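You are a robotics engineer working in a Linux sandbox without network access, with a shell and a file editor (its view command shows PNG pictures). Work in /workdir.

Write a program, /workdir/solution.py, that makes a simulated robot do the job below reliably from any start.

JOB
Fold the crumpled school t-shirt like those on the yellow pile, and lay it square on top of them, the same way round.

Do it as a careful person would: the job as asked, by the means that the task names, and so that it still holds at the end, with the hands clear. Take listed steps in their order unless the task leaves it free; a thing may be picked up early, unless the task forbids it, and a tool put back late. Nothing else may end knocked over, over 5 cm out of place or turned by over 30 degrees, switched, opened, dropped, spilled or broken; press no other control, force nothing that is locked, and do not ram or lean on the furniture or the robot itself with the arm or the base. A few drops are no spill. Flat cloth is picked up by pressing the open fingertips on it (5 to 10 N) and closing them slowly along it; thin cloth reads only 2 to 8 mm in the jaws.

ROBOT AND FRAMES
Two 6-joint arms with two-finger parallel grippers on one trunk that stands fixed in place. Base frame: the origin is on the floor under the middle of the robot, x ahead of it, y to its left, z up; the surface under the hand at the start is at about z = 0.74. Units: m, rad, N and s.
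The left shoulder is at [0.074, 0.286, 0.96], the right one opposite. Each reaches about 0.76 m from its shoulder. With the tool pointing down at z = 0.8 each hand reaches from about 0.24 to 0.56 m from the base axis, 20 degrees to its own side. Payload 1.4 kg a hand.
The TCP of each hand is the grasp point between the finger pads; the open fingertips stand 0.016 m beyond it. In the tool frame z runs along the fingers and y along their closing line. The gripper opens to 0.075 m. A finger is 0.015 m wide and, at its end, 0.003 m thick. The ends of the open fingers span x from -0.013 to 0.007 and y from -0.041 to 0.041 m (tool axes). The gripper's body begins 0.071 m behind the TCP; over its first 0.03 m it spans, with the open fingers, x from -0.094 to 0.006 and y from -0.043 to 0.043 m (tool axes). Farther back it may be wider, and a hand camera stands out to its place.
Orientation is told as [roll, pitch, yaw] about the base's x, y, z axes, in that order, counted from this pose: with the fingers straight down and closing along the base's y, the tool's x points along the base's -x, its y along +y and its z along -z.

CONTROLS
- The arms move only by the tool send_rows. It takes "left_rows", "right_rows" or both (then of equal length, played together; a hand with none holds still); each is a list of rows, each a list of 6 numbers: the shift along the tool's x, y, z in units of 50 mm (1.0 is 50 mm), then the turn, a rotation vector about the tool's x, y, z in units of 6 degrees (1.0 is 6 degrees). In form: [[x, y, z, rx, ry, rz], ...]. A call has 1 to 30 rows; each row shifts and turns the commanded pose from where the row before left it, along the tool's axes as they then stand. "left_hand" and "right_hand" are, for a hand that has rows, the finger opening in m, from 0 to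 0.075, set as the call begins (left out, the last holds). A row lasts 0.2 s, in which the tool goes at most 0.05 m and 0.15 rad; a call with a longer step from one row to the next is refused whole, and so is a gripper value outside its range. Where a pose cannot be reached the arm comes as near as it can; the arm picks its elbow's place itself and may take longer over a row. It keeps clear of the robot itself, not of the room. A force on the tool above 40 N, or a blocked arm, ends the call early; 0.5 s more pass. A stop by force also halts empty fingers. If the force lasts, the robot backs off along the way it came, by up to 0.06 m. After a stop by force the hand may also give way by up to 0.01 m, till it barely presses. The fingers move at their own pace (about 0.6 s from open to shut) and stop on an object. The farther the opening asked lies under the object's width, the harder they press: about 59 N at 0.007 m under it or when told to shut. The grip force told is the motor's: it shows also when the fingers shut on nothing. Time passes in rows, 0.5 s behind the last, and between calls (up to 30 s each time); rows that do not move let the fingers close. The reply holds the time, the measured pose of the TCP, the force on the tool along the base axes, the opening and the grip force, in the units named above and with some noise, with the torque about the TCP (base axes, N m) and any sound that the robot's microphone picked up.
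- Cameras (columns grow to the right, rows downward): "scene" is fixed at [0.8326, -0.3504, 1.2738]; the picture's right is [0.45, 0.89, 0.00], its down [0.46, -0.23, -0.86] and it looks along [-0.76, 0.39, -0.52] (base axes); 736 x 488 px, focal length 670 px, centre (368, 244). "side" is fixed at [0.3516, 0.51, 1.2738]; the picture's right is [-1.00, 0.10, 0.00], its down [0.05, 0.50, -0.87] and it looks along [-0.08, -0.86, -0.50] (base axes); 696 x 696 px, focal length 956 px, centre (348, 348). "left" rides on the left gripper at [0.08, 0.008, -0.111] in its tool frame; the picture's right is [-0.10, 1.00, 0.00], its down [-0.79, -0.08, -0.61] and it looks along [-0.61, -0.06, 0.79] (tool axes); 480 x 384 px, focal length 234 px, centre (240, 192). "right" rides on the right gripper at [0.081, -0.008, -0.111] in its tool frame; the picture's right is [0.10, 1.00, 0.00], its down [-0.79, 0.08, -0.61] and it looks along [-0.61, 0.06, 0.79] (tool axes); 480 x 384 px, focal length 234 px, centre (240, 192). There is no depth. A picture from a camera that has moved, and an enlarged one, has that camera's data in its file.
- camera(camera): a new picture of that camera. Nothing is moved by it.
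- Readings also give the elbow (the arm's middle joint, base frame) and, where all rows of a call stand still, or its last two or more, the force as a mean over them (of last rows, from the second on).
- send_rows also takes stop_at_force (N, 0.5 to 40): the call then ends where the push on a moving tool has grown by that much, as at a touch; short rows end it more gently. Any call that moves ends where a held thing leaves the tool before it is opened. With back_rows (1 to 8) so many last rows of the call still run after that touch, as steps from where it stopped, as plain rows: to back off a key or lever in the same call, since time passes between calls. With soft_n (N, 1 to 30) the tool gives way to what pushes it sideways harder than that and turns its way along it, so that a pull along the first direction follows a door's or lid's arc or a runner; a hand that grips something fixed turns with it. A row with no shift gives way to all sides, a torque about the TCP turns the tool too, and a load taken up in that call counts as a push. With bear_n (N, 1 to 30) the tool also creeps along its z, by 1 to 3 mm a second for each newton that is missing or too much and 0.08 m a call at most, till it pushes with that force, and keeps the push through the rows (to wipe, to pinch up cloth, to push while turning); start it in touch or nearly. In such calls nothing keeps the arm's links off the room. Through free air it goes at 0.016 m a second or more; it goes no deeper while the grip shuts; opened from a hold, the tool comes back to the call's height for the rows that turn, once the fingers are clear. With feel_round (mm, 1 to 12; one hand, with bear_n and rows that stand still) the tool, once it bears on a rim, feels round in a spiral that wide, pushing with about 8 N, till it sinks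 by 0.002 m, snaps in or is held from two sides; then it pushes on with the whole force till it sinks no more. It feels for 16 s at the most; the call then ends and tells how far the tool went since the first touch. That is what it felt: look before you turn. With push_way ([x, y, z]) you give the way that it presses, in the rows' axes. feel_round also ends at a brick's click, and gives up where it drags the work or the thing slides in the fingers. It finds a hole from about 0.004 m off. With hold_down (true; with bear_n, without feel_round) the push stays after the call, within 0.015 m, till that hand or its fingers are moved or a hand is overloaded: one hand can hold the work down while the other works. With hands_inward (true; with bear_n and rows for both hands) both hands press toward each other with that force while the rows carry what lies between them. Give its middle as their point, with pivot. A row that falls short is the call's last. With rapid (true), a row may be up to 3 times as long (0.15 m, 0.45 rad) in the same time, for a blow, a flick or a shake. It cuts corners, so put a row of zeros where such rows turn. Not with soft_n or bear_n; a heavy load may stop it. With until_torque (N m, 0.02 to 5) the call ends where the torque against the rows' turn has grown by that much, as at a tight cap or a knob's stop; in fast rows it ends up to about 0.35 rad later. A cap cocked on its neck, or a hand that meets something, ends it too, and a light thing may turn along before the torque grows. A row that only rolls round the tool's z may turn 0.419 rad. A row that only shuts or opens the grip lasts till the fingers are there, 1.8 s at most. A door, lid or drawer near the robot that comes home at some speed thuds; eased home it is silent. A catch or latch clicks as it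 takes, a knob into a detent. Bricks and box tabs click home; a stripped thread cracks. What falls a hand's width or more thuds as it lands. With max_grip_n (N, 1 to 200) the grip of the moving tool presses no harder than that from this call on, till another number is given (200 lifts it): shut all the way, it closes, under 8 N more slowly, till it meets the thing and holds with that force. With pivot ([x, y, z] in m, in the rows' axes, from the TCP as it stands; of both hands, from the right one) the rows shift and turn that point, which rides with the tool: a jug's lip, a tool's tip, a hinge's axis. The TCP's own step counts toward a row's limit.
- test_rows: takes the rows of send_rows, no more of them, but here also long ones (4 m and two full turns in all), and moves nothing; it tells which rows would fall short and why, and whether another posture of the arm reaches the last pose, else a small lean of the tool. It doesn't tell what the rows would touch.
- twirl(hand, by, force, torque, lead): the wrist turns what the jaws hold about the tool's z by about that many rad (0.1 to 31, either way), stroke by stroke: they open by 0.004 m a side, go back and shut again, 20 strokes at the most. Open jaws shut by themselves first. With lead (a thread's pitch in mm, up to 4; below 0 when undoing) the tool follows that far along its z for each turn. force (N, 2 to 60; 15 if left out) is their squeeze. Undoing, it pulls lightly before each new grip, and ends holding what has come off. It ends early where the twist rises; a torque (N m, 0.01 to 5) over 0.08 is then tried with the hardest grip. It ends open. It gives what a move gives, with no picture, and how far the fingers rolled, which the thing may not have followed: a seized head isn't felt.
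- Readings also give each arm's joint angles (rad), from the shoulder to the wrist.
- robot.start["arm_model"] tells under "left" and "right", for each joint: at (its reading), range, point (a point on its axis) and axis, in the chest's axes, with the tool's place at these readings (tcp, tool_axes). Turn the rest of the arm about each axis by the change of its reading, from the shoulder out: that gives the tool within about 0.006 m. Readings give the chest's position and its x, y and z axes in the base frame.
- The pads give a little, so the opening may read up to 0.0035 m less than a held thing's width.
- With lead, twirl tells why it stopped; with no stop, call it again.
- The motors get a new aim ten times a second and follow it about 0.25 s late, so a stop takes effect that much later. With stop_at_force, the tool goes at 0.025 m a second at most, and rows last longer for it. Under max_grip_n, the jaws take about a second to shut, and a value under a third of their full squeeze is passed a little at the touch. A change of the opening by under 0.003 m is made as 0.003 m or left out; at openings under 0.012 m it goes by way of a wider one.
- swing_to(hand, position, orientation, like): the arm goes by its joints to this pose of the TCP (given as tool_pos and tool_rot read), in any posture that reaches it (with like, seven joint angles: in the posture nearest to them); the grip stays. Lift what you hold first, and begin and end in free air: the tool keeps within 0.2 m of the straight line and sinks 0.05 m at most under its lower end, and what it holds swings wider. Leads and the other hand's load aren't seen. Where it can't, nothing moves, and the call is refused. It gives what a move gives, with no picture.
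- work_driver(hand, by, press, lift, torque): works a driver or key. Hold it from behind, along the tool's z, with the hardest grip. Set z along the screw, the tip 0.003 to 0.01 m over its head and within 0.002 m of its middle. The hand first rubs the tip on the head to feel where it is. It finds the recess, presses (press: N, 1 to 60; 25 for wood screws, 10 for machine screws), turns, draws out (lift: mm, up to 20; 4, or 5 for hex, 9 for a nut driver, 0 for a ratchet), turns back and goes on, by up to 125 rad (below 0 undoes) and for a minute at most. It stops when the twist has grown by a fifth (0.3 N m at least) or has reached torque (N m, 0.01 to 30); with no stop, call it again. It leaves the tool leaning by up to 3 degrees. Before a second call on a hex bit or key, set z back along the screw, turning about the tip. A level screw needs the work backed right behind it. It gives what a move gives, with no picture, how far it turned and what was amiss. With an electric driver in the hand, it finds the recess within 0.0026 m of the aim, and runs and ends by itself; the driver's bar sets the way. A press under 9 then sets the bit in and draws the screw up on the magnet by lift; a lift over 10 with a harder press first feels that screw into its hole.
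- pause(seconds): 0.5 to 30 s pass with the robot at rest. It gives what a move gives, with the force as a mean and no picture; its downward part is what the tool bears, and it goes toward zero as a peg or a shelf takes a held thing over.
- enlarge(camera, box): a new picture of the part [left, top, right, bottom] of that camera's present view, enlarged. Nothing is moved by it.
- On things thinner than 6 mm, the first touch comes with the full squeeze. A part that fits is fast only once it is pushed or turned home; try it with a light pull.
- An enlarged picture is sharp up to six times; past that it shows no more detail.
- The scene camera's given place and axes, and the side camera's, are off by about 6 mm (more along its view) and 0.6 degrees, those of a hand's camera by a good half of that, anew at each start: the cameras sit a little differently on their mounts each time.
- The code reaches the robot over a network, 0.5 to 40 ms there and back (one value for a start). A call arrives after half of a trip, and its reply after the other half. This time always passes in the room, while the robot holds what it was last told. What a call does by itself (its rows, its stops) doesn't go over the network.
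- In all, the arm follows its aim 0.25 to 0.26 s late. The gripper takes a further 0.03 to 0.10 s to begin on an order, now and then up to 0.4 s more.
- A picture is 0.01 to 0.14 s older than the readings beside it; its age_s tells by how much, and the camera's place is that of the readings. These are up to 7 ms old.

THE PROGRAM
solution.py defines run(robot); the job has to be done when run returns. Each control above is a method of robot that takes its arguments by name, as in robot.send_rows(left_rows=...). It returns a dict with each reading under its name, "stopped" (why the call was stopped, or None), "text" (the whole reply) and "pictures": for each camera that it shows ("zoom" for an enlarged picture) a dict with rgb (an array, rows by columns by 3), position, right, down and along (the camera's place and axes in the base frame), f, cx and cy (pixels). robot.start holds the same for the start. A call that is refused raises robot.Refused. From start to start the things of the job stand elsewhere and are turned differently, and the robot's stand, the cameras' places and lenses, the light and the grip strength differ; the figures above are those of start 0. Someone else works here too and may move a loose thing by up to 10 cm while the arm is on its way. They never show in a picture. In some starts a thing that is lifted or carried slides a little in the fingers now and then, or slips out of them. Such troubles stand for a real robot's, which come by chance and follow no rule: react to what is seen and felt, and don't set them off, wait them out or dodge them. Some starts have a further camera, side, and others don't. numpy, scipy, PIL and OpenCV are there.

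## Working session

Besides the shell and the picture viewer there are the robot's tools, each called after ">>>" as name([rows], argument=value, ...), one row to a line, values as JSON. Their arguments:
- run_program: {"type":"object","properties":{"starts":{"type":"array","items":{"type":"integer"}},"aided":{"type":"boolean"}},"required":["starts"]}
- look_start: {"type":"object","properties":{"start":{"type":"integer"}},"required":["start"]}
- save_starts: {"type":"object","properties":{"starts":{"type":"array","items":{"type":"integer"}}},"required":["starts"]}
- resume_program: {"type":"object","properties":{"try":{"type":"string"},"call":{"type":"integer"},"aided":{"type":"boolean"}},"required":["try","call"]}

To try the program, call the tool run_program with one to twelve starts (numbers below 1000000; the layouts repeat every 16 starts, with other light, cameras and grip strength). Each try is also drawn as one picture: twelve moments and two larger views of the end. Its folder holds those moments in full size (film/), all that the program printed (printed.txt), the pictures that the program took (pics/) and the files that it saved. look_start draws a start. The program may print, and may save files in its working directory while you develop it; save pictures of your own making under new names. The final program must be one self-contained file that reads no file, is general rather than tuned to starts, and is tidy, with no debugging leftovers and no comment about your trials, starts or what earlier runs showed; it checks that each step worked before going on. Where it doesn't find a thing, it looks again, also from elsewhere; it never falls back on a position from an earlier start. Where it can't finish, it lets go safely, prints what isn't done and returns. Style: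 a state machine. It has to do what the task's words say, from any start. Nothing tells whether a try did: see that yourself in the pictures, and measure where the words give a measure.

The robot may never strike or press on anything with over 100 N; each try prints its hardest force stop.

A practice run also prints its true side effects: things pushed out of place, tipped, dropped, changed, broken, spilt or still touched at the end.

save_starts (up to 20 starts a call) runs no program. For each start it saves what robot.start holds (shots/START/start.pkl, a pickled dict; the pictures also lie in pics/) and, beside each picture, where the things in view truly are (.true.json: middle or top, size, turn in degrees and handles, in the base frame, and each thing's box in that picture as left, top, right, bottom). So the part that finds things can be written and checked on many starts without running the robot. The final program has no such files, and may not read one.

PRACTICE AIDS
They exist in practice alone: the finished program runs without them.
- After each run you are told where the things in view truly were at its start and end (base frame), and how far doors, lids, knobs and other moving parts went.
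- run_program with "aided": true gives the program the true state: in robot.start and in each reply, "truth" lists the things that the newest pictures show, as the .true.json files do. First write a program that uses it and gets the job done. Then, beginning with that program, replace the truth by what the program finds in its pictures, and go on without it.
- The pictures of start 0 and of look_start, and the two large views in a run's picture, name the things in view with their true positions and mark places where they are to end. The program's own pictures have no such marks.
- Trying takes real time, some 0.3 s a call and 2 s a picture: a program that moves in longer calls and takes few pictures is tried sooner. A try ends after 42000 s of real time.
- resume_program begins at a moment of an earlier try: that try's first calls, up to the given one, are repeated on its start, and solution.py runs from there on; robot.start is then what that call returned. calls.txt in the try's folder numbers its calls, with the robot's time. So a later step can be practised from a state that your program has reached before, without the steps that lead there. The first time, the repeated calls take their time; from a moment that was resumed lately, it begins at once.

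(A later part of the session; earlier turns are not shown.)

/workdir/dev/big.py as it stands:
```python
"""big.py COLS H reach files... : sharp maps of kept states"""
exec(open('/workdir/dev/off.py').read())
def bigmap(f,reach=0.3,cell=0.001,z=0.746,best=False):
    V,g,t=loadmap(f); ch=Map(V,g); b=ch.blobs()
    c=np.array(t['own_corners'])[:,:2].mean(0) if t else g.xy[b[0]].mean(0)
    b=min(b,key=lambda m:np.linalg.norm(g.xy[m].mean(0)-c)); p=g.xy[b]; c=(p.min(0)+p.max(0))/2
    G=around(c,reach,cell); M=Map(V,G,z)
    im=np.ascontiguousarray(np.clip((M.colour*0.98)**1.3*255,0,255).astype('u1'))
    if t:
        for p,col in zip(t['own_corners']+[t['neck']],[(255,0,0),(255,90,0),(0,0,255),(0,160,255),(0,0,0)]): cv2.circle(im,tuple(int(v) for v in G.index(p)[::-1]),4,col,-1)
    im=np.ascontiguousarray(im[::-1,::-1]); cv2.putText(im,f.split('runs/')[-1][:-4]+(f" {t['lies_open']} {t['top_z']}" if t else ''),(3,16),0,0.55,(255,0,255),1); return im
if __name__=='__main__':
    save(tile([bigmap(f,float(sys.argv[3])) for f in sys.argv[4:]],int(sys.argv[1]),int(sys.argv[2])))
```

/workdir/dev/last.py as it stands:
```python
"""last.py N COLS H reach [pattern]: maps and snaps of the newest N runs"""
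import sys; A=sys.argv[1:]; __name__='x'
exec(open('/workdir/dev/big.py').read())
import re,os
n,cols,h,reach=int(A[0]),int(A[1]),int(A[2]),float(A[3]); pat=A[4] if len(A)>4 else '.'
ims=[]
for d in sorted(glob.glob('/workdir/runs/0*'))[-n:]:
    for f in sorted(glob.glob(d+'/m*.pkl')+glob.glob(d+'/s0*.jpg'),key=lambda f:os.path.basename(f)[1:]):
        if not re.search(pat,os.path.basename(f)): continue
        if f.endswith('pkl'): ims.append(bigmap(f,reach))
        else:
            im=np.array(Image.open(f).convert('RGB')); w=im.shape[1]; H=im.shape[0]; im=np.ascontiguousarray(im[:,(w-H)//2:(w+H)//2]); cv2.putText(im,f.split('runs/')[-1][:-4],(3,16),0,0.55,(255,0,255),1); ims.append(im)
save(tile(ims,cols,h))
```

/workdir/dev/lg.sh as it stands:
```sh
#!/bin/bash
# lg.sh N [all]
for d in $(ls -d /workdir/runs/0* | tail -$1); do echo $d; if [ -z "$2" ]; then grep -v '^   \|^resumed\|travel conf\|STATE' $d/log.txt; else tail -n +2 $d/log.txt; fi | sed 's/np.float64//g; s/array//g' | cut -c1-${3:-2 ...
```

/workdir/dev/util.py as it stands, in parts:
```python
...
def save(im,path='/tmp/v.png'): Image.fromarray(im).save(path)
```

```bash
cd /workdir; cat dev/src/10_arm.py dev/src/25_scene.py; cat dev/exp3.py dev/devhooks.py
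```

```text
import itertools

import cv2
import numpy as np
from scipy import ndimage, optimize
from scipy.spatial import distance
from scipy.spatial.transform import Rotation, Slerp

# ---------------------------------------------------------------- the arms

TABLE = 0.74
SIDE = {'left': 1.0, 'right': -1.0}
OTHER = {'left': 'right', 'right': 'left'}
UP = np.array([0.0, 0.0, 1.0])
DOWN = np.diag([-1.0, 1.0, -1.0])
UPPER, FORE, FORE_BEND, WRIST, HAND, HAND_OFFSET = 0.264, 0.2522, 0.240, 0.0739, 0.1665, 0.0436
LIMITS = np.array([[-2.0, -1.536, 0.0, -1.536, -1.536, -2.059], [2.0, 2.059, 2.75, 1.536, 1.536, 2.059]])
FINGERTIP = np.array([-0.003, 0.0, 0.016])
HAND_CAMERA = np.array([0.08, 0.0, -0.111])
SHELF = np.array([[-0.15, -0.445, 0.79], [0.172, 0.445, 0.872]])
OPEN = 0.075
# Spheres (tool axes, radius) that enclose the gripper and its camera.
GRIPPER_BALLS = np.array([[-0.004, 0, -0.004, 0.016], [-0.015, 0, -0.035, 0.028], [-0.022, 0.022, -0.08, 0.032],
                          [-0.022, -0.022, -0.08, 0.032], [-0.068, 0.022, -0.078, 0.03], [-0.068, -0.022, -0.078, 0.03],
                          [-0.044, 0, -0.125, 0.04], [0.03, 0, -0.118, 0.016], [0.083, 0, -0.116, 0.024]])
# Spread of the arm's errors: six joint zeros, the wrist's give under the gripper's weight, the camera's mount.
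ERROR_SPREAD = np.r_[np.radians([0.5, 0.25, 0.25, 2.7, 1.5, 2.1, 0.45]), [0.003] * 3, np.radians([0.28] * 3)]
MID_REACH = np.array([0.45, 0.3, 0.9])


def unit(v):
    v = np.asarray(v, float)
    return v / np.maximum(np.linalg.norm(v, axis=-1, keepdims=True), 1e-9)


def dot(a, b):
    return (a * b).sum(-1)


def heading(angle):
    return np.stack([np.cos(angle), np.sin(angle)], -1)


def bearing(v):
    return np.arctan2(v[..., 1], v[..., 0])


def across(v):
    return np.stack([-v[..., 1], v[..., 0]], -1)


def wrap(angle, period=2 * np.pi):
    return (angle + period / 2) % period - period / 2


def at(xy, z):
    xy = np.asarray(xy, float)[..., :2]
    return np.concatenate([xy, np.broadcast_to(np.asarray(z, float), xy.shape[:-1])[..., None]], -1)


def turn(vector):
    vector = np.asarray(vector, float)
    return Rotation.from_rotvec(vector.reshape(-1, 3)).as_matrix().reshape(vector.shape + (3,))


def shoulder_axis(hand):
    return np.array([0.06, 0.3 * SIDE[hand], 0.96])


def posed(yaw, lean=(0.0, 0.0)):
    """Fingers down and turned by yaw, then swung by the length of lean towards its direction."""
    yaw = np.asarray(yaw, float)
    return turn(at(-across(np.asarray(lean, float)), 0.0)) @ turn(yaw[..., None] * UP) @ DOWN


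def forward(hand, q):
    """Tool place and axes for joint angles, with the joints' places and axes."""
    out, side = at(heading(q[..., 0]), 0.0), at(across(heading(q[..., 0])), 0.0)

    def link(angle):
        return np.sin(angle)[..., None] * out + np.cos(angle)[..., None] * UP

    pitch = q[..., 1:4].sum(-1)
    base = shoulder_axis(hand) + 0 * out
    shoulder = base + 0.02 * out
    elbow = shoulder + UPPER * link(q[..., 1])
    wrist = elbow + FORE * link(q[..., 1] + q[..., 2] - FORE_BEND)
    centre = wrist + WRIST * link(pitch)
    hinge = link(pitch + np.pi / 2)
    z = np.cos(q[..., 4:5]) * link(pitch) + np.sin(q[..., 4:5]) * side
    x = np.cos(q[..., 5:6]) * hinge + np.sin(q[..., 5:6]) * np.cross(z, hinge)
    places = np.stack([base, shoulder, elbow, wrist, centre, centre], -2)
    axes = np.stack([UP + 0 * out, side, side, side, hinge, z], -2)
    return centre + HAND * z + HAND_OFFSET * x, np.stack([x, np.cross(z, x), z], -1), places, axes


def inverse(hand, p, R):
    """Joint angles for a tool pose, and how far they stay inside the arm's range."""
    x, z = R[..., 0], R[..., 2]
    w = p - HAND * z - HAND_OFFSET * x - shoulder_axis(hand)
    swing = bearing(w)
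    out, side = at(heading(swing), 0.0), at(across(heading(swing)), 0.0)
    pitch = wrap(np.arctan2(dot(z, out), z[..., 2]) - 2.2) + 2.2
    r = np.hypot(w[..., 0], w[..., 1]) - 0.02 - WRIST * np.sin(pitch)
    h = w[..., 2] - WRIST * np.cos(pitch)
    span = np.hypot(r, h)
    bend = np.arccos(np.clip((span ** 2 - UPPER ** 2 - FORE ** 2) / (2 * UPPER * FORE), -1, 1))
    shoulder = np.arctan2(r, h) - np.arctan2(FORE * np.sin(bend), UPPER + FORE * np.cos(bend))
    hinge = np.cos(pitch)[..., None] * out - np.sin(pitch)[..., None] * UP
    q = np.stack([swing, shoulder, bend + FORE_BEND, pitch - shoulder - bend - FORE_BEND,
                  np.arcsin(np.clip(dot(z, side), -1, 1)), np.arctan2(dot(np.cross(hinge, x), z), dot(hinge, x))], -1)
    inside = np.minimum(q - LIMITS[0], LIMITS[1] - q).min(-1)
    return q, np.minimum(inside, 10 * (UPPER + FORE - span))


def balls(hand, q):
    """Centres and radii of spheres that enclose the arm; the gripper's come first."""
    p, R, places, axes = forward(hand, q)
    shoulder, elbow, wrist, centre = (places[..., k, :] for k in (1, 2, 3, 4))
    links = [centre, centre - 0.05 * axes[..., 4, :], (wrist + centre) / 2]
    links += [wrist + (elbow - wrist) * s for s in np.linspace(0, 1, 6)]
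    links += [elbow + (shoulder - elbow) * s for s in np.linspace(0.2, 1.3, 6)]
    gripper = p[..., None, :] + np.einsum('...ij,kj->...ki', R, GRIPPER_BALLS[:, :3])
    return (np.concatenate([gripper, np.stack(links, -2)], -2),
            np.r_[GRIPPER_BALLS[:, 3], [0.043] * 3, [0.048] * 6, [0.04] * 6])


def gap_between(one, two):
    squares = dot(one[0], one[0])[..., None] + dot(two[0], two[0])[..., None, :] - 2 * one[0] @ np.swapaxes(two[0], -1, -2)
    return (np.sqrt(np.abs(squares)) - one[1][:, None] - two[1]).min((-1, -2))


def own_gap(hand, q):
    """Least distance of the hand from the shelf, the mast, the table and its own upper arm."""
    centres, radii = balls(hand, q)
    near, size = centres[..., :12, :], radii[:12]
    shelf = np.linalg.norm(np.maximum(np.maximum(SHELF[0] - near, near - SHELF[1]), 0), axis=-1) - size
    mast = np.linalg.norm(centres[..., :2] - [-0.03, 0.0], axis=-1) - radii - 0.03
    table = near[..., 2:, 2] - size[2:] - TABLE
    arm = gap_between((centres[..., :9, :], radii[:9]), (centres[..., 15:, :], radii[15:]))
    return np.minimum(np.minimum(shelf.min(-1), mast.min(-1)), np.minimum(table.min(-1), arm))


def shelf_distance(xy):
    return np.linalg.norm(np.maximum(np.maximum(SHELF[0, :2] - xy, xy - SHELF[1, :2]), 0), axis=-1)


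def strain(hand, tips):
    """How hard fingertip places are for a hand: nothing when they are easy, and steeply rising beyond its reach."""
    radius, height = np.linalg.norm(tips[..., :2] - shoulder_axis(hand)[:2], axis=-1), tips[..., 2] - TABLE
    farthest = np.interp(height, [0, 0.05, 0.1, 0.3, 0.45, 0.6], [0.68, 0.72, 0.75, 0.76, 0.72, 0.62])
    faults = (radius - farthest, np.interp(height, [0.3, 0.5], [0.18, 0.225]) - radius,
              np.interp(height, [0.1, 0.3], [0.065, 0.035]) - shelf_distance(tips[..., :2]))
    return (radius - np.clip(radius, 0.3, 0.5)) ** 2 + 10 * np.maximum(faults, 0).sum(0)


def crowding(tips):
    """How near each hand's fingertips come to the line of the other arm."""
    total = 0
    for hand in SIDE:
        base = shoulder_axis(hand)[:2]
        arm, other = tips[hand][..., :2] - base, tips[OTHER[hand]][..., :2] - base
        gap = np.linalg.norm(other - arm * np.clip(dot(other, arm) / dot(arm, arm), 0, 1)[..., None], axis=-1)
        total = total + 15 * np.maximum(0.22 - gap, 0) ** 2
    return total


def route_strain(tips):
    """How hard it is for both hands to go through their places together."""
    return (crowding(tips) + sum(strain(hand, places) for hand, places in tips.items())).sum(-1)


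def crease_strain(ends, leans=(-0.14, 0, 0.14)):
    """How hard it is to pinch the ends of a crease, where the wrists may stand off along it only, by these lengths."""
    total = route_strain(ends)
    for hand, tip in ends.items():
        reach, away = tip[..., :2] - shoulder_axis(hand)[:2], unit(tip - ends[OTHER[hand]])[..., :2]
        least = np.min([np.linalg.norm(reach + lean * away, axis=-1) for lean in leans], 0)
        total = total + 5 * np.maximum(least - 0.47, 0).sum(-1)
    return total


def joint_effects(hand, p, R):
    """How an error of each joint, and the wrist's give, shift and turn the tool."""
    _, _, places, axes = forward(hand, inverse(hand, p, R)[0])
    effects = np.concatenate([np.cross(axes, p[..., None, :] - places), axes], -1)
    lever = places[..., 4, :] + 0.047 * R[..., 2] - places[..., 3, :]
    torque = dot(axes[..., 3, :], np.cross(lever, -11.8 * UP))
    return np.concatenate([effects, effects[..., 3:4, :] * torque[..., None, None]], -2)


def error_basis(hand, p, R):
    """How each of the arm's errors shifts and turns the tool (or its camera); at mid reach its place reads true."""
    joints = joint_effects(hand, p, R)
    joints[..., :3] -= joint_effects(hand, MID_REACH * [1, SIDE[hand], 1], DOWN)[:, :3]
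    tool = np.swapaxes(R, -1, -2)
    mount = np.concatenate([np.concatenate([tool, 0 * tool], -1),
                            np.concatenate([np.cross(tool, -(R @ HAND_CAMERA)[..., None, :]), tool], -1)], -2)
    return np.swapaxes(np.concatenate([joints, mount], -2), -1, -2)


class Arm:
    """One arm: its commanded pose, and the map between poses as read and true fingertip poses."""

    def __init__(self, hand, reading):
        self.hand = hand
        self.errors = np.zeros(len(ERROR_SPREAD))
        self.note(reading)
        self.aim = self.read
        self.unsure = True
        self.holding = False
        self.white = None

    def note(self, reading):
        angles = reading[self.hand + '_tool_rot']
        self.read = np.array(reading[self.hand + '_tool_pos']), Rotation.from_euler('xyz', angles).as_matrix() @ DOWN
        self.width = reading[self.hand + '_width']

    def _offset(self, p, R):
        return error_basis(self.hand, p, R)[..., :7] @ self.errors[:7]

    def true(self, p, R):
        d = self._offset(p, R)
        R = turn(d[..., 3:]) @ R
        return p + d[..., :3] + R @ FINGERTIP, R

    def command(self, tip, R):
        p = tip - R @ FINGERTIP
        aim = p, R
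        for _ in range(2):
            d = self._offset(*aim)
            aim = p - d[..., :3], turn(-d[..., 3:]) @ R
        return aim

    def solve(self, tip, R):
        """Joint angles for true fingertip poses and their slack: below zero a pose cannot be taken."""
        tip, R = np.broadcast_arrays(tip[..., None], R)
        q, inside = inverse(self.hand, *self.command(tip[..., 0], R))
        return q, np.minimum(inside - 0.05, 10 * own_gap(self.hand, q))

    @property
    def pose(self):
        return self.true(*self.aim)

    @property
    def tip(self):
        return self.true(*self.read)[0]

    @property
    def joints(self):
        return inverse(self.hand, *self.aim)[0]

    @property
    def balls(self):
        return balls(self.hand, self.joints)

    def axes_along(self, first, tips, yaws, tilts, firm, other):
        """Tool axes for a path, and their cost: in reach, clear of the other arm, steady, near these yaws and tilts."""
        leans, shares = np.radians(np.r_[-20:91:10, -15:31:15, -15:31:15]), np.repeat([0, 0.5, 1], [12, 4, 4])
        outward = unit(tips[:, :2] - shoulder_axis(self.hand)[:2])
        turns = np.repeat(np.radians(np.arange(-120, 121, 15)), len(leans))
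        leans = np.tile(shares[:, None] * tilts[:, None] + leans[:, None] * outward[:, None], (len(turns) // len(leans), 1))
        options = posed(yaws[:, None] + turns, leans)
        joints, slack = self.solve(tips[:, None], options)
        costs = 100 * np.maximum(0.02 - slack, 0) + 0.3 * ((leans - tilts[:, None]) ** 2).sum(-1) + firm * turns ** 2
        if other is not None:
            centres, radii = balls(self.hand, joints)
            gaps = gap_between((centres[..., :15, :], radii[:15]), (other[0][..., None, :18, :], other[1][:18]))
            costs += 30 * np.maximum(0.025 - gaps, 0)
        totals, before, choices = np.zeros(1), self.solve(tips[0], first)[0][None], []
        for q, cost in zip(joints, costs):
            steps = totals[:, None] + distance.cdist(before[:, 3:], q[:, 3:], 'sqeuclidean')
            choices.append(steps.argmin(0))
            totals, before = steps.min(0) + cost, q
        picks = [totals.argmin()]
        for choice in choices[:0:-1]:
            picks.append(choice[picks[-1]])
        return options[np.arange(len(tips)), picks[::-1]], totals.min()

# ---------------------------------------------------------------- the table and the pile

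ROOM = Grid((0.0, -1.0), (1.05, 1.0), 0.003)


def around(centre, reach, cell=0.002):
    return Grid(np.asarray(centre)[:2] - reach, np.asarray(centre)[:2] + reach, cell)


def find_table(views, agreed):
    """Cells of the table's top, and those among them on which nothing but cloth lies."""
    votes = weight = 0
    for view in views:
        quality = view.quality(ROOM)
        votes = votes + quality * view.flat(view.cloth | view.pale & (view.light > 0.6), ROOM)
        weight = weight + quality
    labels, count = ndimage.label(grown(grown(votes > 0.55 * weight + 0.01, -4), 4))
    hits = np.bincount(ROOM.sample(labels, agreed, 0).astype(int), minlength=count + 2)
    bare = labels == 1 + np.argmax(hits[1:])
    table = ROOM.fill(cv2.convexHull(ROOM.outline(bare).astype(np.float32))[:, 0])
    return table, bare


def find_room(table, bare, cloth):
    """The free part of the table: bare or under the shirt, and a hand's width from other things."""
    free = bare | grown(cloth, 17) & table
    things = grown(table & ~free & (shelf_distance(ROOM.xy) > 0.06), -10)
    return grown(grown(free, 5), -5) & ~grown(things, 25)


def depth_in(mask, grid):
    """How far each cell lies inside a mask; below zero outside it."""
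    return grid.cell * (ndimage.distance_transform_edt(mask) - ndimage.distance_transform_edt(~mask))


class Frame:
    """A place and a direction on the table; its coordinates run along that way and to the left of it."""

    def __init__(self, origin, way):
        self.origin, self.way = np.array(origin, float), unit(way)
        self.axes = np.array([self.way, across(self.way)])

    def place(self, local):
        return self.origin + np.asarray(local) @ self.axes

    def above(self, local):
        """Points in the air from two coordinates and a height over the table."""
        local = np.asarray(local, float)
        return at(self.place(local[..., :2]), TABLE + local[..., 2])

    def local(self, xy):
        return (np.asarray(xy)[..., :2] - self.origin) @ self.axes.T


def beaded(corners, step=0.01):
    """Evenly spaced points along a chain of corners."""
    lengths = np.r_[0, np.cumsum(np.linalg.norm(np.diff(corners, axis=0), axis=1))]
    return np.stack([np.interp(np.arange(0, lengths[-1], step), lengths, column) for column in corners.T], -1)


def find_site(room, footprint, effort, liked=0.0, leeway=60):
    """The frame in which a footprint lies on the free table and the hands have the least effort, and its cost.

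    The effort is told by a function; it is given one that turns the hands' local points into places in many frames.
    """
    origins = ROOM.xy[::4, ::4][(room[::4, ::4] > 0.02) & (ROOM.xy[::4, ::4, 0] < 0.7)]
    footprint, best = beaded(np.r_[footprint, footprint[:1]], 0.05), (np.inf, None)
    footprint = np.r_[footprint, (footprint[::3] + footprint.mean(0)) / 2]
    for offset in np.radians(np.arange(-leeway, leeway + 1, 10)):
        frame = Frame((0, 0), heading(liked + offset))
        margins = ROOM.sample(room, origins[:, None] + frame.place(footprint), 0)
        costs = 0.03 * offset ** 2 + (4 * np.maximum(0.008 - margins, 0) + 0.03 * np.maximum(0.04 - margins, 0)).sum(1)
        costs += effort(lambda plan: {hand: at(origins, 0.0)[:, None] + frame.above(points) for hand, points in plan.items()})
        if costs.min() < best[0]:
            best = costs.min(), Frame(origins[costs.argmin()], frame.way)
    return best[1], best[0]


def abreast(profile, span):
    """Routes for both hands side by side, from a list of (way travelled, height); the left hand is at half the span."""
    return {hand: np.insert(np.array(profile, float), 1, side * span / 2, 1) for hand, side in SIDE.items()}


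class Packet:
    """A folded shirt seen from above: its middle, the way its collar points, and its length and width."""

    def __init__(self, chart, mask):
        grid = chart.grid
        self.outline = grid.outline(mask)
        cells = grid.xy[mask]
        angles = np.radians(np.arange(0, 90, 0.5))
        along, sideways = cells[::3] @ heading(angles).T, cells[::3] @ across(heading(angles)).T
        spans = [np.percentile(side, [2, 98], axis=0) for side in (along, sideways)]
        sizes = np.array([span[1] - span[0] for span in spans]) / 0.96
        best = np.argmin(sizes.prod(0))
        axes = np.array([heading(angles[best]), across(heading(angles[best]))])
        self.centre = np.array([span[:, best].mean() for span in spans]) @ axes
        longer = np.argmax(sizes[:, best])
        self.length, self.width = sizes[longer, best], sizes[1 - longer, best]
        self.fullness = len(cells) * grid.cell ** 2 / (self.length * self.width)
        badge = grown(grown(chart.badge & mask, -0.008 / grid.cell), 0.008 / grid.cell)
        self.badge = grid.xy[badge].mean(0) if badge.any() else None
        self.way = axes[longer]
        if self.badge is not None and (self.badge - self.centre) @ self.way > 0:
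            self.way = -self.way

    def place(self, along, sideways=0.0):
        return self.centre + np.multiply.outer(along, self.way) + np.multiply.outer(sideways, across(self.way))

    def corners(self, margin=0.0):
        return self.place(np.array([1, 1, -1, -1]) * (self.length / 2 + margin),
                          np.array([1, -1, -1, 1]) * (self.width / 2 + margin))


def badge_height(views, centre):
    """The height at which the views agree best on where the badge is."""
    grid = around(centre, 0.14, 0.004)
    heights, scores = np.arange(TABLE + 0.01, TABLE + 0.11, 0.003), []
    for z in heights:
        badges = np.array([view.flat(view.badge & view.clear, grid, z) for view in views])
        badges = badges[badges.sum((1, 2)) > 25]
        scores.append((badges.sum(0) ** 2).sum() / badges.sum() if len(badges) > 1 else 0)
    return heights[np.argmax(scores)] if max(scores) > 1.3 else None


def find_stack(views, centre, top):
    """The outline of what lies stacked up to a height, its sides left out."""
    grid = around(centre, 0.24)
    chart = Map(views, grid, top - 0.004)
    chart.cloth &= Map(views, grid, TABLE + 0.008).cloth
    blobs = chart.blobs()
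    if not blobs:
        return None
    stack = Packet(chart, min(blobs, key=lambda blob: np.linalg.norm(grid.xy[blob].mean(0) - centre)))
    stack.top, stack.chart = top, chart
    return stack


def find_pile(views, table):
    """The full rectangle with a badge on top among the patches of cloth."""
    chart = Map(views, ROOM, TABLE + 0.02)
    chart.cloth &= table
    stacks = []
    for blob in chart.blobs(0.015):
        centre = ROOM.xy[blob].mean(0)
        stacks.append(find_stack(views, centre, badge_height(views, centre) or TABLE + 0.04))
    stacks = [stack for stack in stacks if stack and stack.fullness > 0.9]
    return max(stacks, key=lambda stack: stack.fullness + 0.1 * (stack.badge is not None), default=None)
P['up']=True; P['target']=((0.50,-0.17),(1,0))
def run(robot):
    devhooks.drive(globals(),robot,'check_lay',limit=4,setbacks=0)
import time, pickle, os, numpy as np, cv2
from PIL import Image
np.set_printoptions(precision=3, suppress=True, linewidth=220)
class Link:
    """counts calls, keeps the newest truth"""
    def __init__(s, robot, n=0):
        s.robot=robot; s.start=robot.start; s.Refused=robot.Refused; s.n=n; s.truth=None; s.last=None; s.t=robot.start.get('time',0); s.t0=time.time()
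    def __getattr__(s,name):
        if name.startswith('__'): raise AttributeError(name)
        f=getattr(s.robot,name)
        def g(**k):
            t=time.time(); r=f(**k); s.n+=1; s.last=r if 'left_tool_pos' in r else s.last; s.real=time.time()-t
            s.dt=r.get('time',s.t)-s.t; s.t=r.get('time',s.t)
            for x in r.get('truth') or []:
                if 'neck' in x: s.truth=x
            return r
        return g
def log(*a):
    with open('log.txt','a') as f: print(*a,file=f)
def trace(self,*a):
    r=getattr(self,'robot',None) or self.hands.robot
    log(f'[{r.n} {r.t:.0f}s {time.time()-r.t0:.0f}]',*a)
def trace_call(self,call,reply):
    r=self.robot
    notes=[(k,v) for k,v in reply.items() if isinstance(v,str) and k!='text']
    s=' | '.join(f"{h[0]} n{len(call[h+'_rows'])} tip{self.arms[h].tip} lag{((self.arms[h].read[0]-self.arms[h].aim[0])*1000).round(0)} F{reply[h+'_force']} w{reply[h+'_width']}" for h in ('left','right') if h+'_rows' in call)
    log(f'   {r.n} {r.t:.1f}s dt{r.dt:.1f} real{r.real:.0f}',s,[k for k in call if not k.endswith('_rows')],notes or '')
def picture(chart,marks=(),mask=None,lines=()):
    im=np.clip(chart.colour*215,0,255).astype('u1'); g=chart.grid
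    im=np.ascontiguousarray(im)
    m=chart.cloth if mask is None else mask
    cs=cv2.findContours(m.astype('u1'),cv2.RETR_LIST,cv2.CHAIN_APPROX_NONE)[0]
    cv2.drawContours(im,cs,-1,(255,255,255),1)
    for L,c in lines: cv2.polylines(im,[np.round(g.index(L)[:,::-1]).astype('i4')],True,c,1)
    for p,c in marks: cv2.circle(im,tuple(int(v) for v in g.index(p)[::-1]),3,c,-1)
    return np.ascontiguousarray(im[::-1,::-1])
def keep(self,name,chart,marks=(),mask=None,lines=()):
    r=self.hands.robot; marks=[(p,(255,0,255)) for p in marks]; t=r.truth
    if t:
        marks+=[(p,c) for p,c in zip(t['own_corners']+[t['neck']],[(255,0,0),(255,90,0),(0,0,255),(0,160,255),(0,0,0)])]
        trace(self,name,'truth',t['own_corners'],t['neck'],t['lies_open'],t['top_z'])
    im=picture(chart,marks,mask,lines)
    cv2.putText(im,f'{os.path.basename(os.getcwd()).split("start")[-1]}:{r.n} {name}',(3,13),0,0.45,(0,255,0),1)
    Image.fromarray(im).save(f'm{r.n:04d}_{name}.png')
    views=[{k:v for k,v in w.__dict__.items() if k in('hand','read','rgb','f','centre','given','offset','position','axes','pivot','basis')}|{'clear':np.packbits(w.clear),'white':self.hands[w.hand].white} for w in chart.views if w!=()]
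    if views: pickle.dump(dict(views=views,low=chart.grid.low,shape=chart.grid.shape,cell=chart.grid.cell,truth=t),open(f'm{r.n:04d}_{name}.pkl','wb'))
def snap(self,name):
    """enlarged views of the fixed cameras round the low hands"""
    r=self.hands.robot; tips=np.array([a.tip for a in self.hands.arms.values() if a.holding] or [np.r_[self.cloth.centre,0.76]]); c3=tips.mean(0); c3[2]=(c3[2]+0.74)/2
    for c in ('scene','side'):
        try:
            p=r.camera(camera=c)['pictures'][c]; im=np.asarray(p['rgb']); d=c3-np.array(p['position']); z=d@p['along']
            u,v,h=p['cx']+p['f']*(d@p['right'])/z,p['cy']+p['f']*(d@p['down'])/z,p['f']*0.27/z
            box=[int(max(u-h,0)),int(max(v-h*0.75,0)),int(min(u+h,im.shape[1])),int(min(v+h*0.75,im.shape[0]))]
            Image.fromarray(im).crop(box).resize((640,480),Image.LANCZOS).save(f's{r.n:04d}_{name}_{c}.jpg')
        except Exception as e: log('snap',e)
def install(ns):
    ns['Job'].snap=snap
    ns['Hands'].trace=trace; ns['Hands'].trace_call=trace_call; ns['Job'].trace=trace; ns['Job'].keep=keep
import glob, traceback
def drive(ns, robot, first=None, limit=40, setbacks=2, minutes=999, stop=(), prep=None):
    """runs the state machine, pickling the job before each state; picks a pickle up again when resumed"""
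    link=Link(robot); job=None
    if robot.start.get('time',0)>0.01:
        for f in sorted(glob.glob('/workdir/runs/*/state_*.key'),reverse=True):
            k=pickle.load(open(f,'rb'))
            if abs(k['time']-robot.start['time'])<0.6 and all(np.allclose(k[h],robot.start.get(h+'_tool_pos',k[h]),atol=0.002) for h in('left','right')):
                class U(pickle.Unpickler):
                    def find_class(s,m,n): return ns[n] if n in ns and m not in('numpy','builtins') and isinstance(ns[n],type) else super().find_class(m,n)
                job,name,link.n,link.truth=U(open(f[:-4]+'.pkl','rb')).load(); job.hands.robot=link; log('resumed',f,robot.start['time'],list(robot.start)); job.origin=getattr(job,'origin',f); break
        if job is None: print('no state'); return
    else: job=ns['Job'](link); name='survey'
    if prep: first=prep(job) or first
    state=getattr(job,first or name); n=0
    while state and n<limit and not (n and state.__name__ in stop) and (time.time()-link.t0<60*minutes or state.__name__ in('check_side','fold_side','fold_hem','stack','check_stack')):
        n+=1; trace(job,'STATE',state.__name__)
        try: dump(ns,job,state.__name__,link)
        except Exception: log(traceback.format_exc())
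        try:
            try: state=state()
            except ns['Setback'] as e:
                setbacks-=1; print('setback',state.__name__,e)
                if setbacks<0: break
                state=job.recover(e)
        except Exception:
            log(traceback.format_exc()); print(traceback.format_exc()[-300:]); break
    if job: dump(ns,job,state.__name__ if state else 'end',link)
    trace(job,'END'); return job
def dump(ns,job,name,link):
    if not link.last: return
    import sys,types,copy
    mod=ns['__name__']; old=sys.modules.get(mod); fake=types.ModuleType(mod); fake.__dict__.update(ns); sys.modules[mod]=fake
    r=job.hands.robot; job.hands.robot=None; lo=job.hands.lookouts; job.hands.lookouts={}
    class P(pickle.Pickler):
        def reducer_override(s,o):
            if type(o).__name__=='View': return (tuple,())
            if type(o).__name__=='Grid': return (ns['Grid'],(o.low,o.low+(np.array(o.shape)-0.5)*o.cell,o.cell))
            return NotImplemented
    try:
        P(open(f'state_{link.n:04d}_{name}.pkl','wb')).dump((job,name,link.n,link.truth))
        pickle.dump({'time':link.last['time'],**{h:link.last[h+'_tool_pos'] for h in('left','right')}},open(f'state_{link.n:04d}_{name}.key','wb'))
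    finally:
        job.hands.robot=r; job.hands.lookouts=lo
        if old is None: del sys.modules[mod]
        else: sys.modules[mod]=old
```

>>> resume_program(try="018_start2", call=100, aided=true)

```text
start 2: the program ran to its end; ended at 217 s after 41 calls; force stops 0; side effects: none; picture: runs/022_start2/film.png
truly, at the start (base frame, m): yellow school t-shirt middle [0.399, -0.026, 0.77], its own corners (two of the hem, then the upper outer ends) [[0.363, -0.026, 0.741], [0.353, 0.032, 0.742], [0.347, -0.009, 0.763], [0.432, -0.014, 0.741]], the middle of its top edge [0.411, 0.046, 0.743], 21% lying open; folded school t-shirt middle [0.305, -0.415, 0.771], turned -89.0 degrees; folded school t-shirt middle [0.315, -0.411, 0.75], turned -91.0 degrees
truly, at the end (base frame, m): yellow school t-shirt middle [0.493, -0.162, 0.755], its own corners (two of the hem, then the upper outer ends) [[0.561, -0.224, 0.741], [0.574, -0.087, 0.746], [0.56, -0.149, 0.744], [0.549, -0.126, 0.755]], the middle of its top edge [0.602, -0.158, 0.742], 29% lying open; folded school t-shirt middle [0.305, -0.415, 0.771], turned -89.0 degrees
```

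```bash
cd /workdir; dev/lg.sh 1; rm -f /tmp/v.png; python dev/last.py 1 4 420 0.28
```

```text
/workdir/runs/022_start2
[100 145s 0] lay [ 0.271 -0.1  ] [0.921 0.39 ] up False [-0. -1. -2. -3. -5. -4. -3. -3.  2.  1. -0.  2. -1. -0. -3. -3.  2.  0.  2. -2.  0.  3.  5.  3.]
[100 145s 0] laid truth [[0.338, -0.245, 0.742], [0.219, 0.036, 0.748], [0.51, 0.162, 0.741], [0.649, -0.135, 0.743]] [0.664, 0.062, 0.742] 0.92 0.766
[100 145s 1] first [((3.0), 1, 'left'), ((11.7), 1, 'right'), ((9.7), -1, 'left'), ((10.2), -1, 'right')]
[100 145s 1]   site [0.516 0.032] [-0.911  0.413] [('right', ([ 0.261, -0.013]), ([ 0.401, -0.08 , -0.034])), ('left', ([0.584, 0.124]), ([0.401, 0.321, 0.136]))]
[100 145s 1] travel plan 4 2.8
[106 162s 293]   tilt [([ 1.418,  0.54 , -0.144]), ([ 1.407,  0.277, -0.126])]
[113 168s 347] second [ 0.32  -0.097] [0.424 0.906] [0.095 0.087] 0.175 0.007
[113 168s 347] first truth [[0.461, -0.169, 0.749], [0.301, -0.081, 0.741], [0.488, 0.177, 0.741], [0.682, 0.097, 0.747]] [0.503, 0.284, 0.742] 0.76 0.765
[113 168s 347] tuck 0.18 [('right', ([ 0.396, -0.105]), ([1.133, 0.   , 0.   ])), ('left', ([0.551, 0.209]), ([1.133, 0.   , 0.   ]))]
[119 178s 520]   tilt [([ 1.131, -0.541,  0.253]), ([ 1.136, -0.03 ,  0.162])]
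[126 189s 698] packet [0.402 0.093] [0.438 0.899] 0.42319260637515327 0.1633450757384551 0.9992704911635911
[126 189s 698] packet truth [[0.331, -0.108, 0.742], [0.305, -0.082, 0.741], [0.49, 0.176, 0.741], [0.428, 0.219, 0.751]] [0.51, 0.276, 0.742] 0.48 0.768
[126 189s 698] hem fold 1.29 [('left', ([0.339, 0.116]), ([-0.454,  0.627, -0.306])), ('right', ([0.459, 0.058]), ([ 2.688,  0.078, -0.038]))]
[126 189s 698] travel plan 4 2.3
[134 206s 1077]   tilt [([-0.789,  0.768, -0.208]), ([ 0.518, -0.344, -0.058])]
[138 214s 1233] travel plan 4 2.0
[141 217s 1244] packet [ 0.498 -0.159] [0.99  0.139] 0.2100514566545952 0.2048788878382726 0.9712070246377406
[141 217s 1244] packet truth [[0.561, -0.224, 0.741], [0.574, -0.087, 0.746], [0.56, -0.149, 0.744], [0.549, -0.126, 0.755]] [0.602, -0.158, 0.742] 0.29 0.781
[141 217s 1244] END
```

View /tmp/v.png

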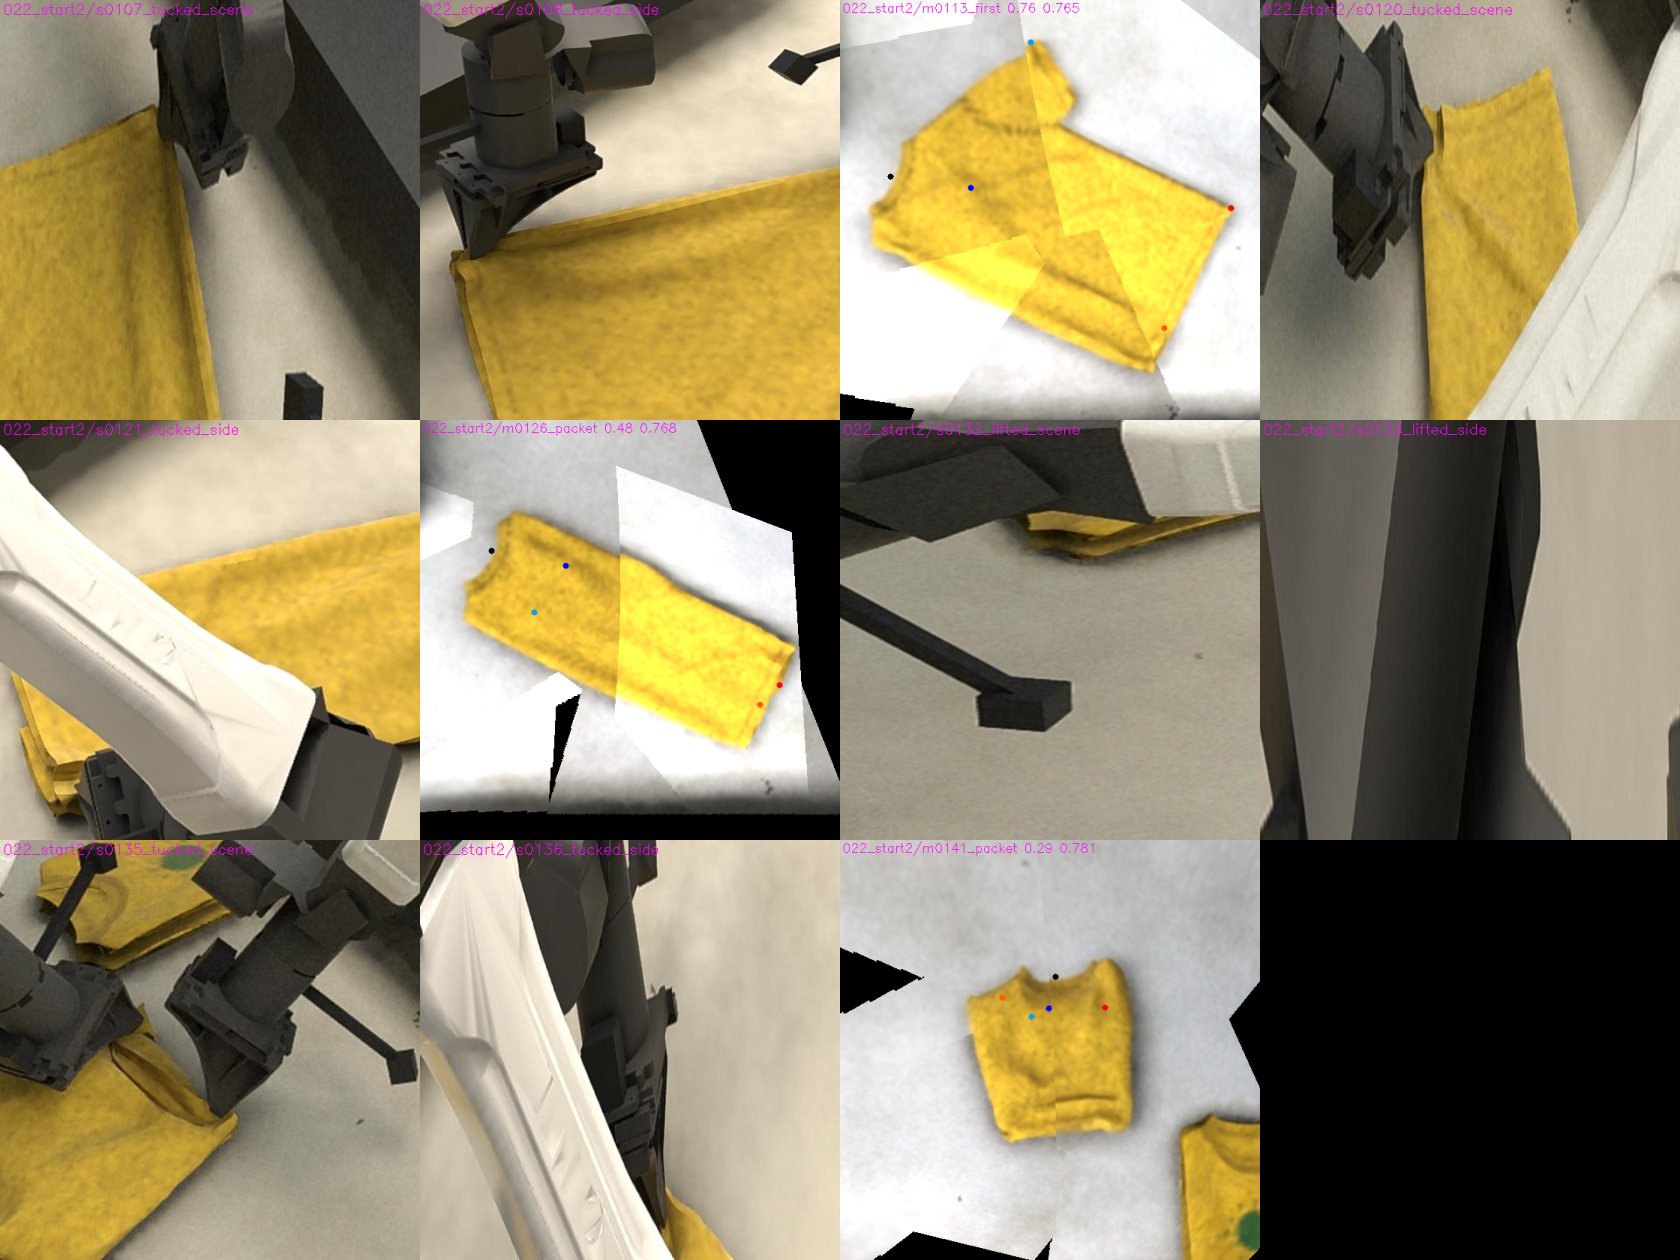

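```bash
cd /workdir
sed -n '/STATE fold_hem/,$p' runs/022_start2/log.txt | cut -c1-260; ls runs/022_start2 runs/022_start2/film
```

```text
[126 189s 698] STATE fold_hem
[126 189s 698] packet [0.402 0.093] [0.438 0.899] 0.42319260637515327 0.1633450757384551 0.9992704911635911
[126 189s 698] packet truth [[0.331, -0.108, 0.742], [0.305, -0.082, 0.741], [0.49, 0.176, 0.741], [0.428, 0.219, 0.751]] [0.51, 0.276, 0.742] 0.48 0.768
[126 189s 698] hem fold 1.29 [('left', array([0.339, 0.116]), array([-0.454,  0.627, -0.306])), ('right', array([0.459, 0.058]), array([ 2.688,  0.078, -0.038]))]
[126 189s 698] travel plan 4 2.3
   127 192.5s dt3.7 real9 l n13 tip[0.34  0.114 0.809] lag[ 1. -2. -1.] F[0.4, 0.0, 1.0] w0.0451 | r n13 tip[0.464 0.06  0.812] lag[5. 2. 2.] F[-2.7, -3.5, 0.1] w0.0451 ['rapid', 'left_hand', 'right_hand'] 
   128 193.7s dt1.2 real14 l n3 tip[0.346 0.112 0.748] lag[ 6. -4.  3.] F[-1.3, 0.7, 4.7] w0.0451 | r n3 tip[0.457 0.057 0.747] lag[-2. -1.  2.] F[1.9, 1.9, 5.1] w0.0451 [] 
   129 194.6s dt0.9 real22 l n2 tip[0.348 0.111 0.748] lag[ 8. -5.  3.] F[-2.3, 0.9, 5.1] w0.0451 | r n2 tip[0.458 0.056 0.746] lag[-1. -2.  1.] F[0.1, 1.1, 6.0] w0.0451 ['bear_n'] 
   130 196.6s dt2.0 real53 l n1 tip[0.35  0.109 0.748] lag[10. -6.  6.] F[-0.3, -0.5, 3.2] w0.0041 | r n1 tip[0.461 0.056 0.747] lag[ 1. -2.  7.] F[5.0, 5.7, 5.7] w0.0046 ['max_grip_n', 'left_hand', 'right_hand'] 
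   131 202.5s dt5.9 real183 l n26 tip[ 0.643 -0.115  0.987] lag[  7. -11.  12.] F[-5.2, 2.7, -1.1] w0.0039 | r n26 tip[ 0.631 -0.233  0.975] lag[-3.  3.  0.] F[-5.7, 0.4, -3.9] w0.0043 [] 
   134 206.1s dt3.6 real91 l n13 tip[ 0.405 -0.107  0.761] lag[-4. -3.  1.] F[3.3, -4.7, 0.6] w0.0037 | r n13 tip[ 0.413 -0.234  0.76 ] lag[ 4.  2. -0.] F[6.1, 3.0, 1.0] w0.0043 [] 
[134 206s 1077]   tilt [array([-0.789,  0.768, -0.208]), array([ 0.518, -0.344, -0.058])]
   137 211.8s dt5.7 real121 l n1 tip[ 0.402 -0.096  0.757] lag[-5.  8. -4.] F[-0.3, 0.5, 1.1] w0.0248 | r n1 tip[ 0.412 -0.238  0.76 ] lag[ 2. -3.  0.] F[1.8, 0.4, 0.8] w0.0252 ['left_hand', 'right_hand'] 
   138 213.5s dt1.7 real27 l n5 tip[ 0.382 -0.091  0.843] lag[-2. 11. -7.] F[0.8, -2.4, -1.5] w0.0248 | r n5 tip[ 0.384 -0.24   0.848] lag[-0. -3. -2.] F[0.5, 0.0, -2.1] w0.0252 [] 
[138 214s 1233] travel plan 4 2.0
   139 217.1s dt3.6 real8 l n14 tip[ 0.43  -0.042  1.136] lag[-3. -1.  0.] F[-2.5, 2.3, -2.9] w0.075 | r n14 tip[ 0.371 -0.218  1.145] lag[-1.  2.  1.] F[0.3, -0.4, 0.1] w0.075 ['rapid', 'left_hand', 'right_hand'] 
[141 217s 1244] packet [ 0.498 -0.159] [0.99  0.139] 0.2100514566545952 0.2048788878382726 0.9712070246377406
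[141 217s 1244] packet truth [[0.561, -0.224, 0.741], [0.574, -0.087, 0.746], [0.56, -0.149, 0.744], [0.549, -0.126, 0.755]] [0.602, -0.158, 0.742] 0.29 0.781
[141 217s 1244] END
runs/022_start2:
calls.txt
film
film.png
log.txt
m0100_laid.png
m0113_first.pkl
m0113_first.png
m0126_packet.pkl
m0126_packet.png
m0141_packet.pkl
m0141_packet.png
pics
printed.txt
s0107_tucked_scene.jpg
s0108_tucked_side.jpg
s0120_tucked_scene.jpg
s0121_tucked_side.jpg
s0132_lifted_scene.jpg
s0133_lifted_side.jpg
s0135_tucked_scene.jpg
s0136_tucked_side.jpg
solution.py
state_0113_second_side.key
state_0113_second_side.pkl
state_0126_fold_hem.key
state_0126_fold_hem.pkl
state_0141_stack.key
state_0141_stack.pkl

runs/022_start2/film:
00_124s.png
01_131s.png
02_140s.png
03_158s.png
04_163s.png
05_172s.png
06_178s.png
07_189s.png
08_202s.png
09_206s.png
10_217s.png
11_217s.png
```

View /workdir/runs/022_start2/film.png

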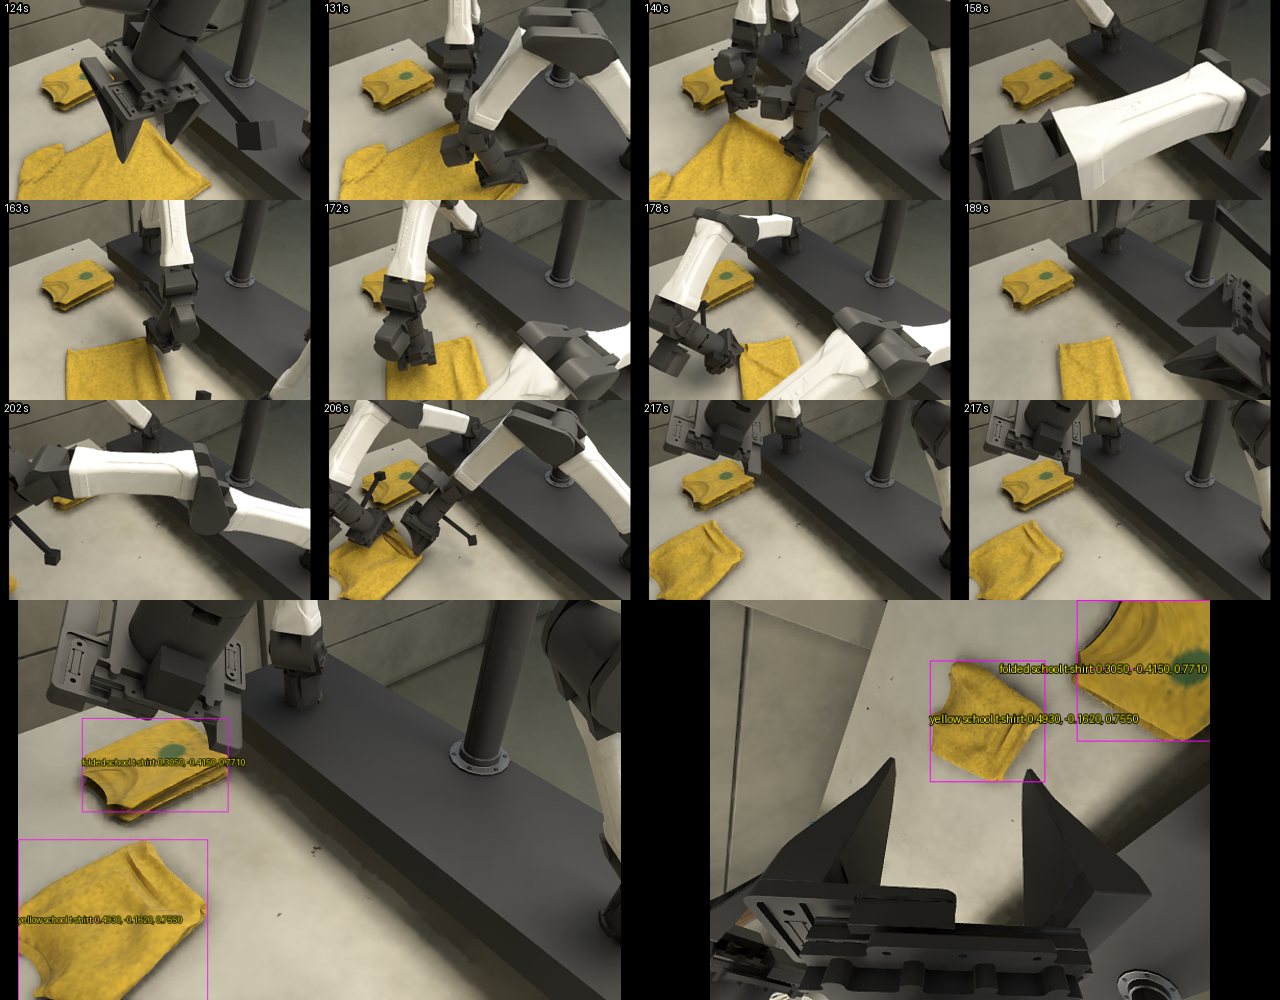

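```bash
cd /workdir; python - <<'E'
from PIL import Image
import glob
r='runs/022_start2/'
ims=[Image.open(r+'s0135_tucked_scene.jpg').resize((800,600)), Image.open(r+'s0132_lifted_scene.jpg').resize((800,600))]
f=Image.open(r+'film/11_217s.png'); print(f.size)
w,h=f.size
ims.append(f.crop((0,int(h*0.25),int(w*0.5),h)).resize((800,800)))
out=Image.new('RGB',(1600,1400))
out.paste(ims[0],(0,0)); out.paste(ims[1],(800,0)); out.paste(ims[2],(0,600))
import sys; sys.path.insert(0,'dev')
print(sorted(glob.glob(r+'pics/*png'))[-6:])
p=sorted(glob.glob(r+'pics/*png'))[-2:]
for i,q in enumerate(p): out.paste(Image.open(q).resize((500,400)),(800,600+400*i))
out.save('/tmp/v.png')
E
```

```text
(640, 400)
['runs/022_start2/pics/161_scene.png', 'runs/022_start2/pics/162_side.png', 'runs/022_start2/pics/164_scene.png', 'runs/022_start2/pics/165_side.png', 'runs/022_start2/pics/170_left.png', 'runs/022_start2/pics/171_right.png']
```

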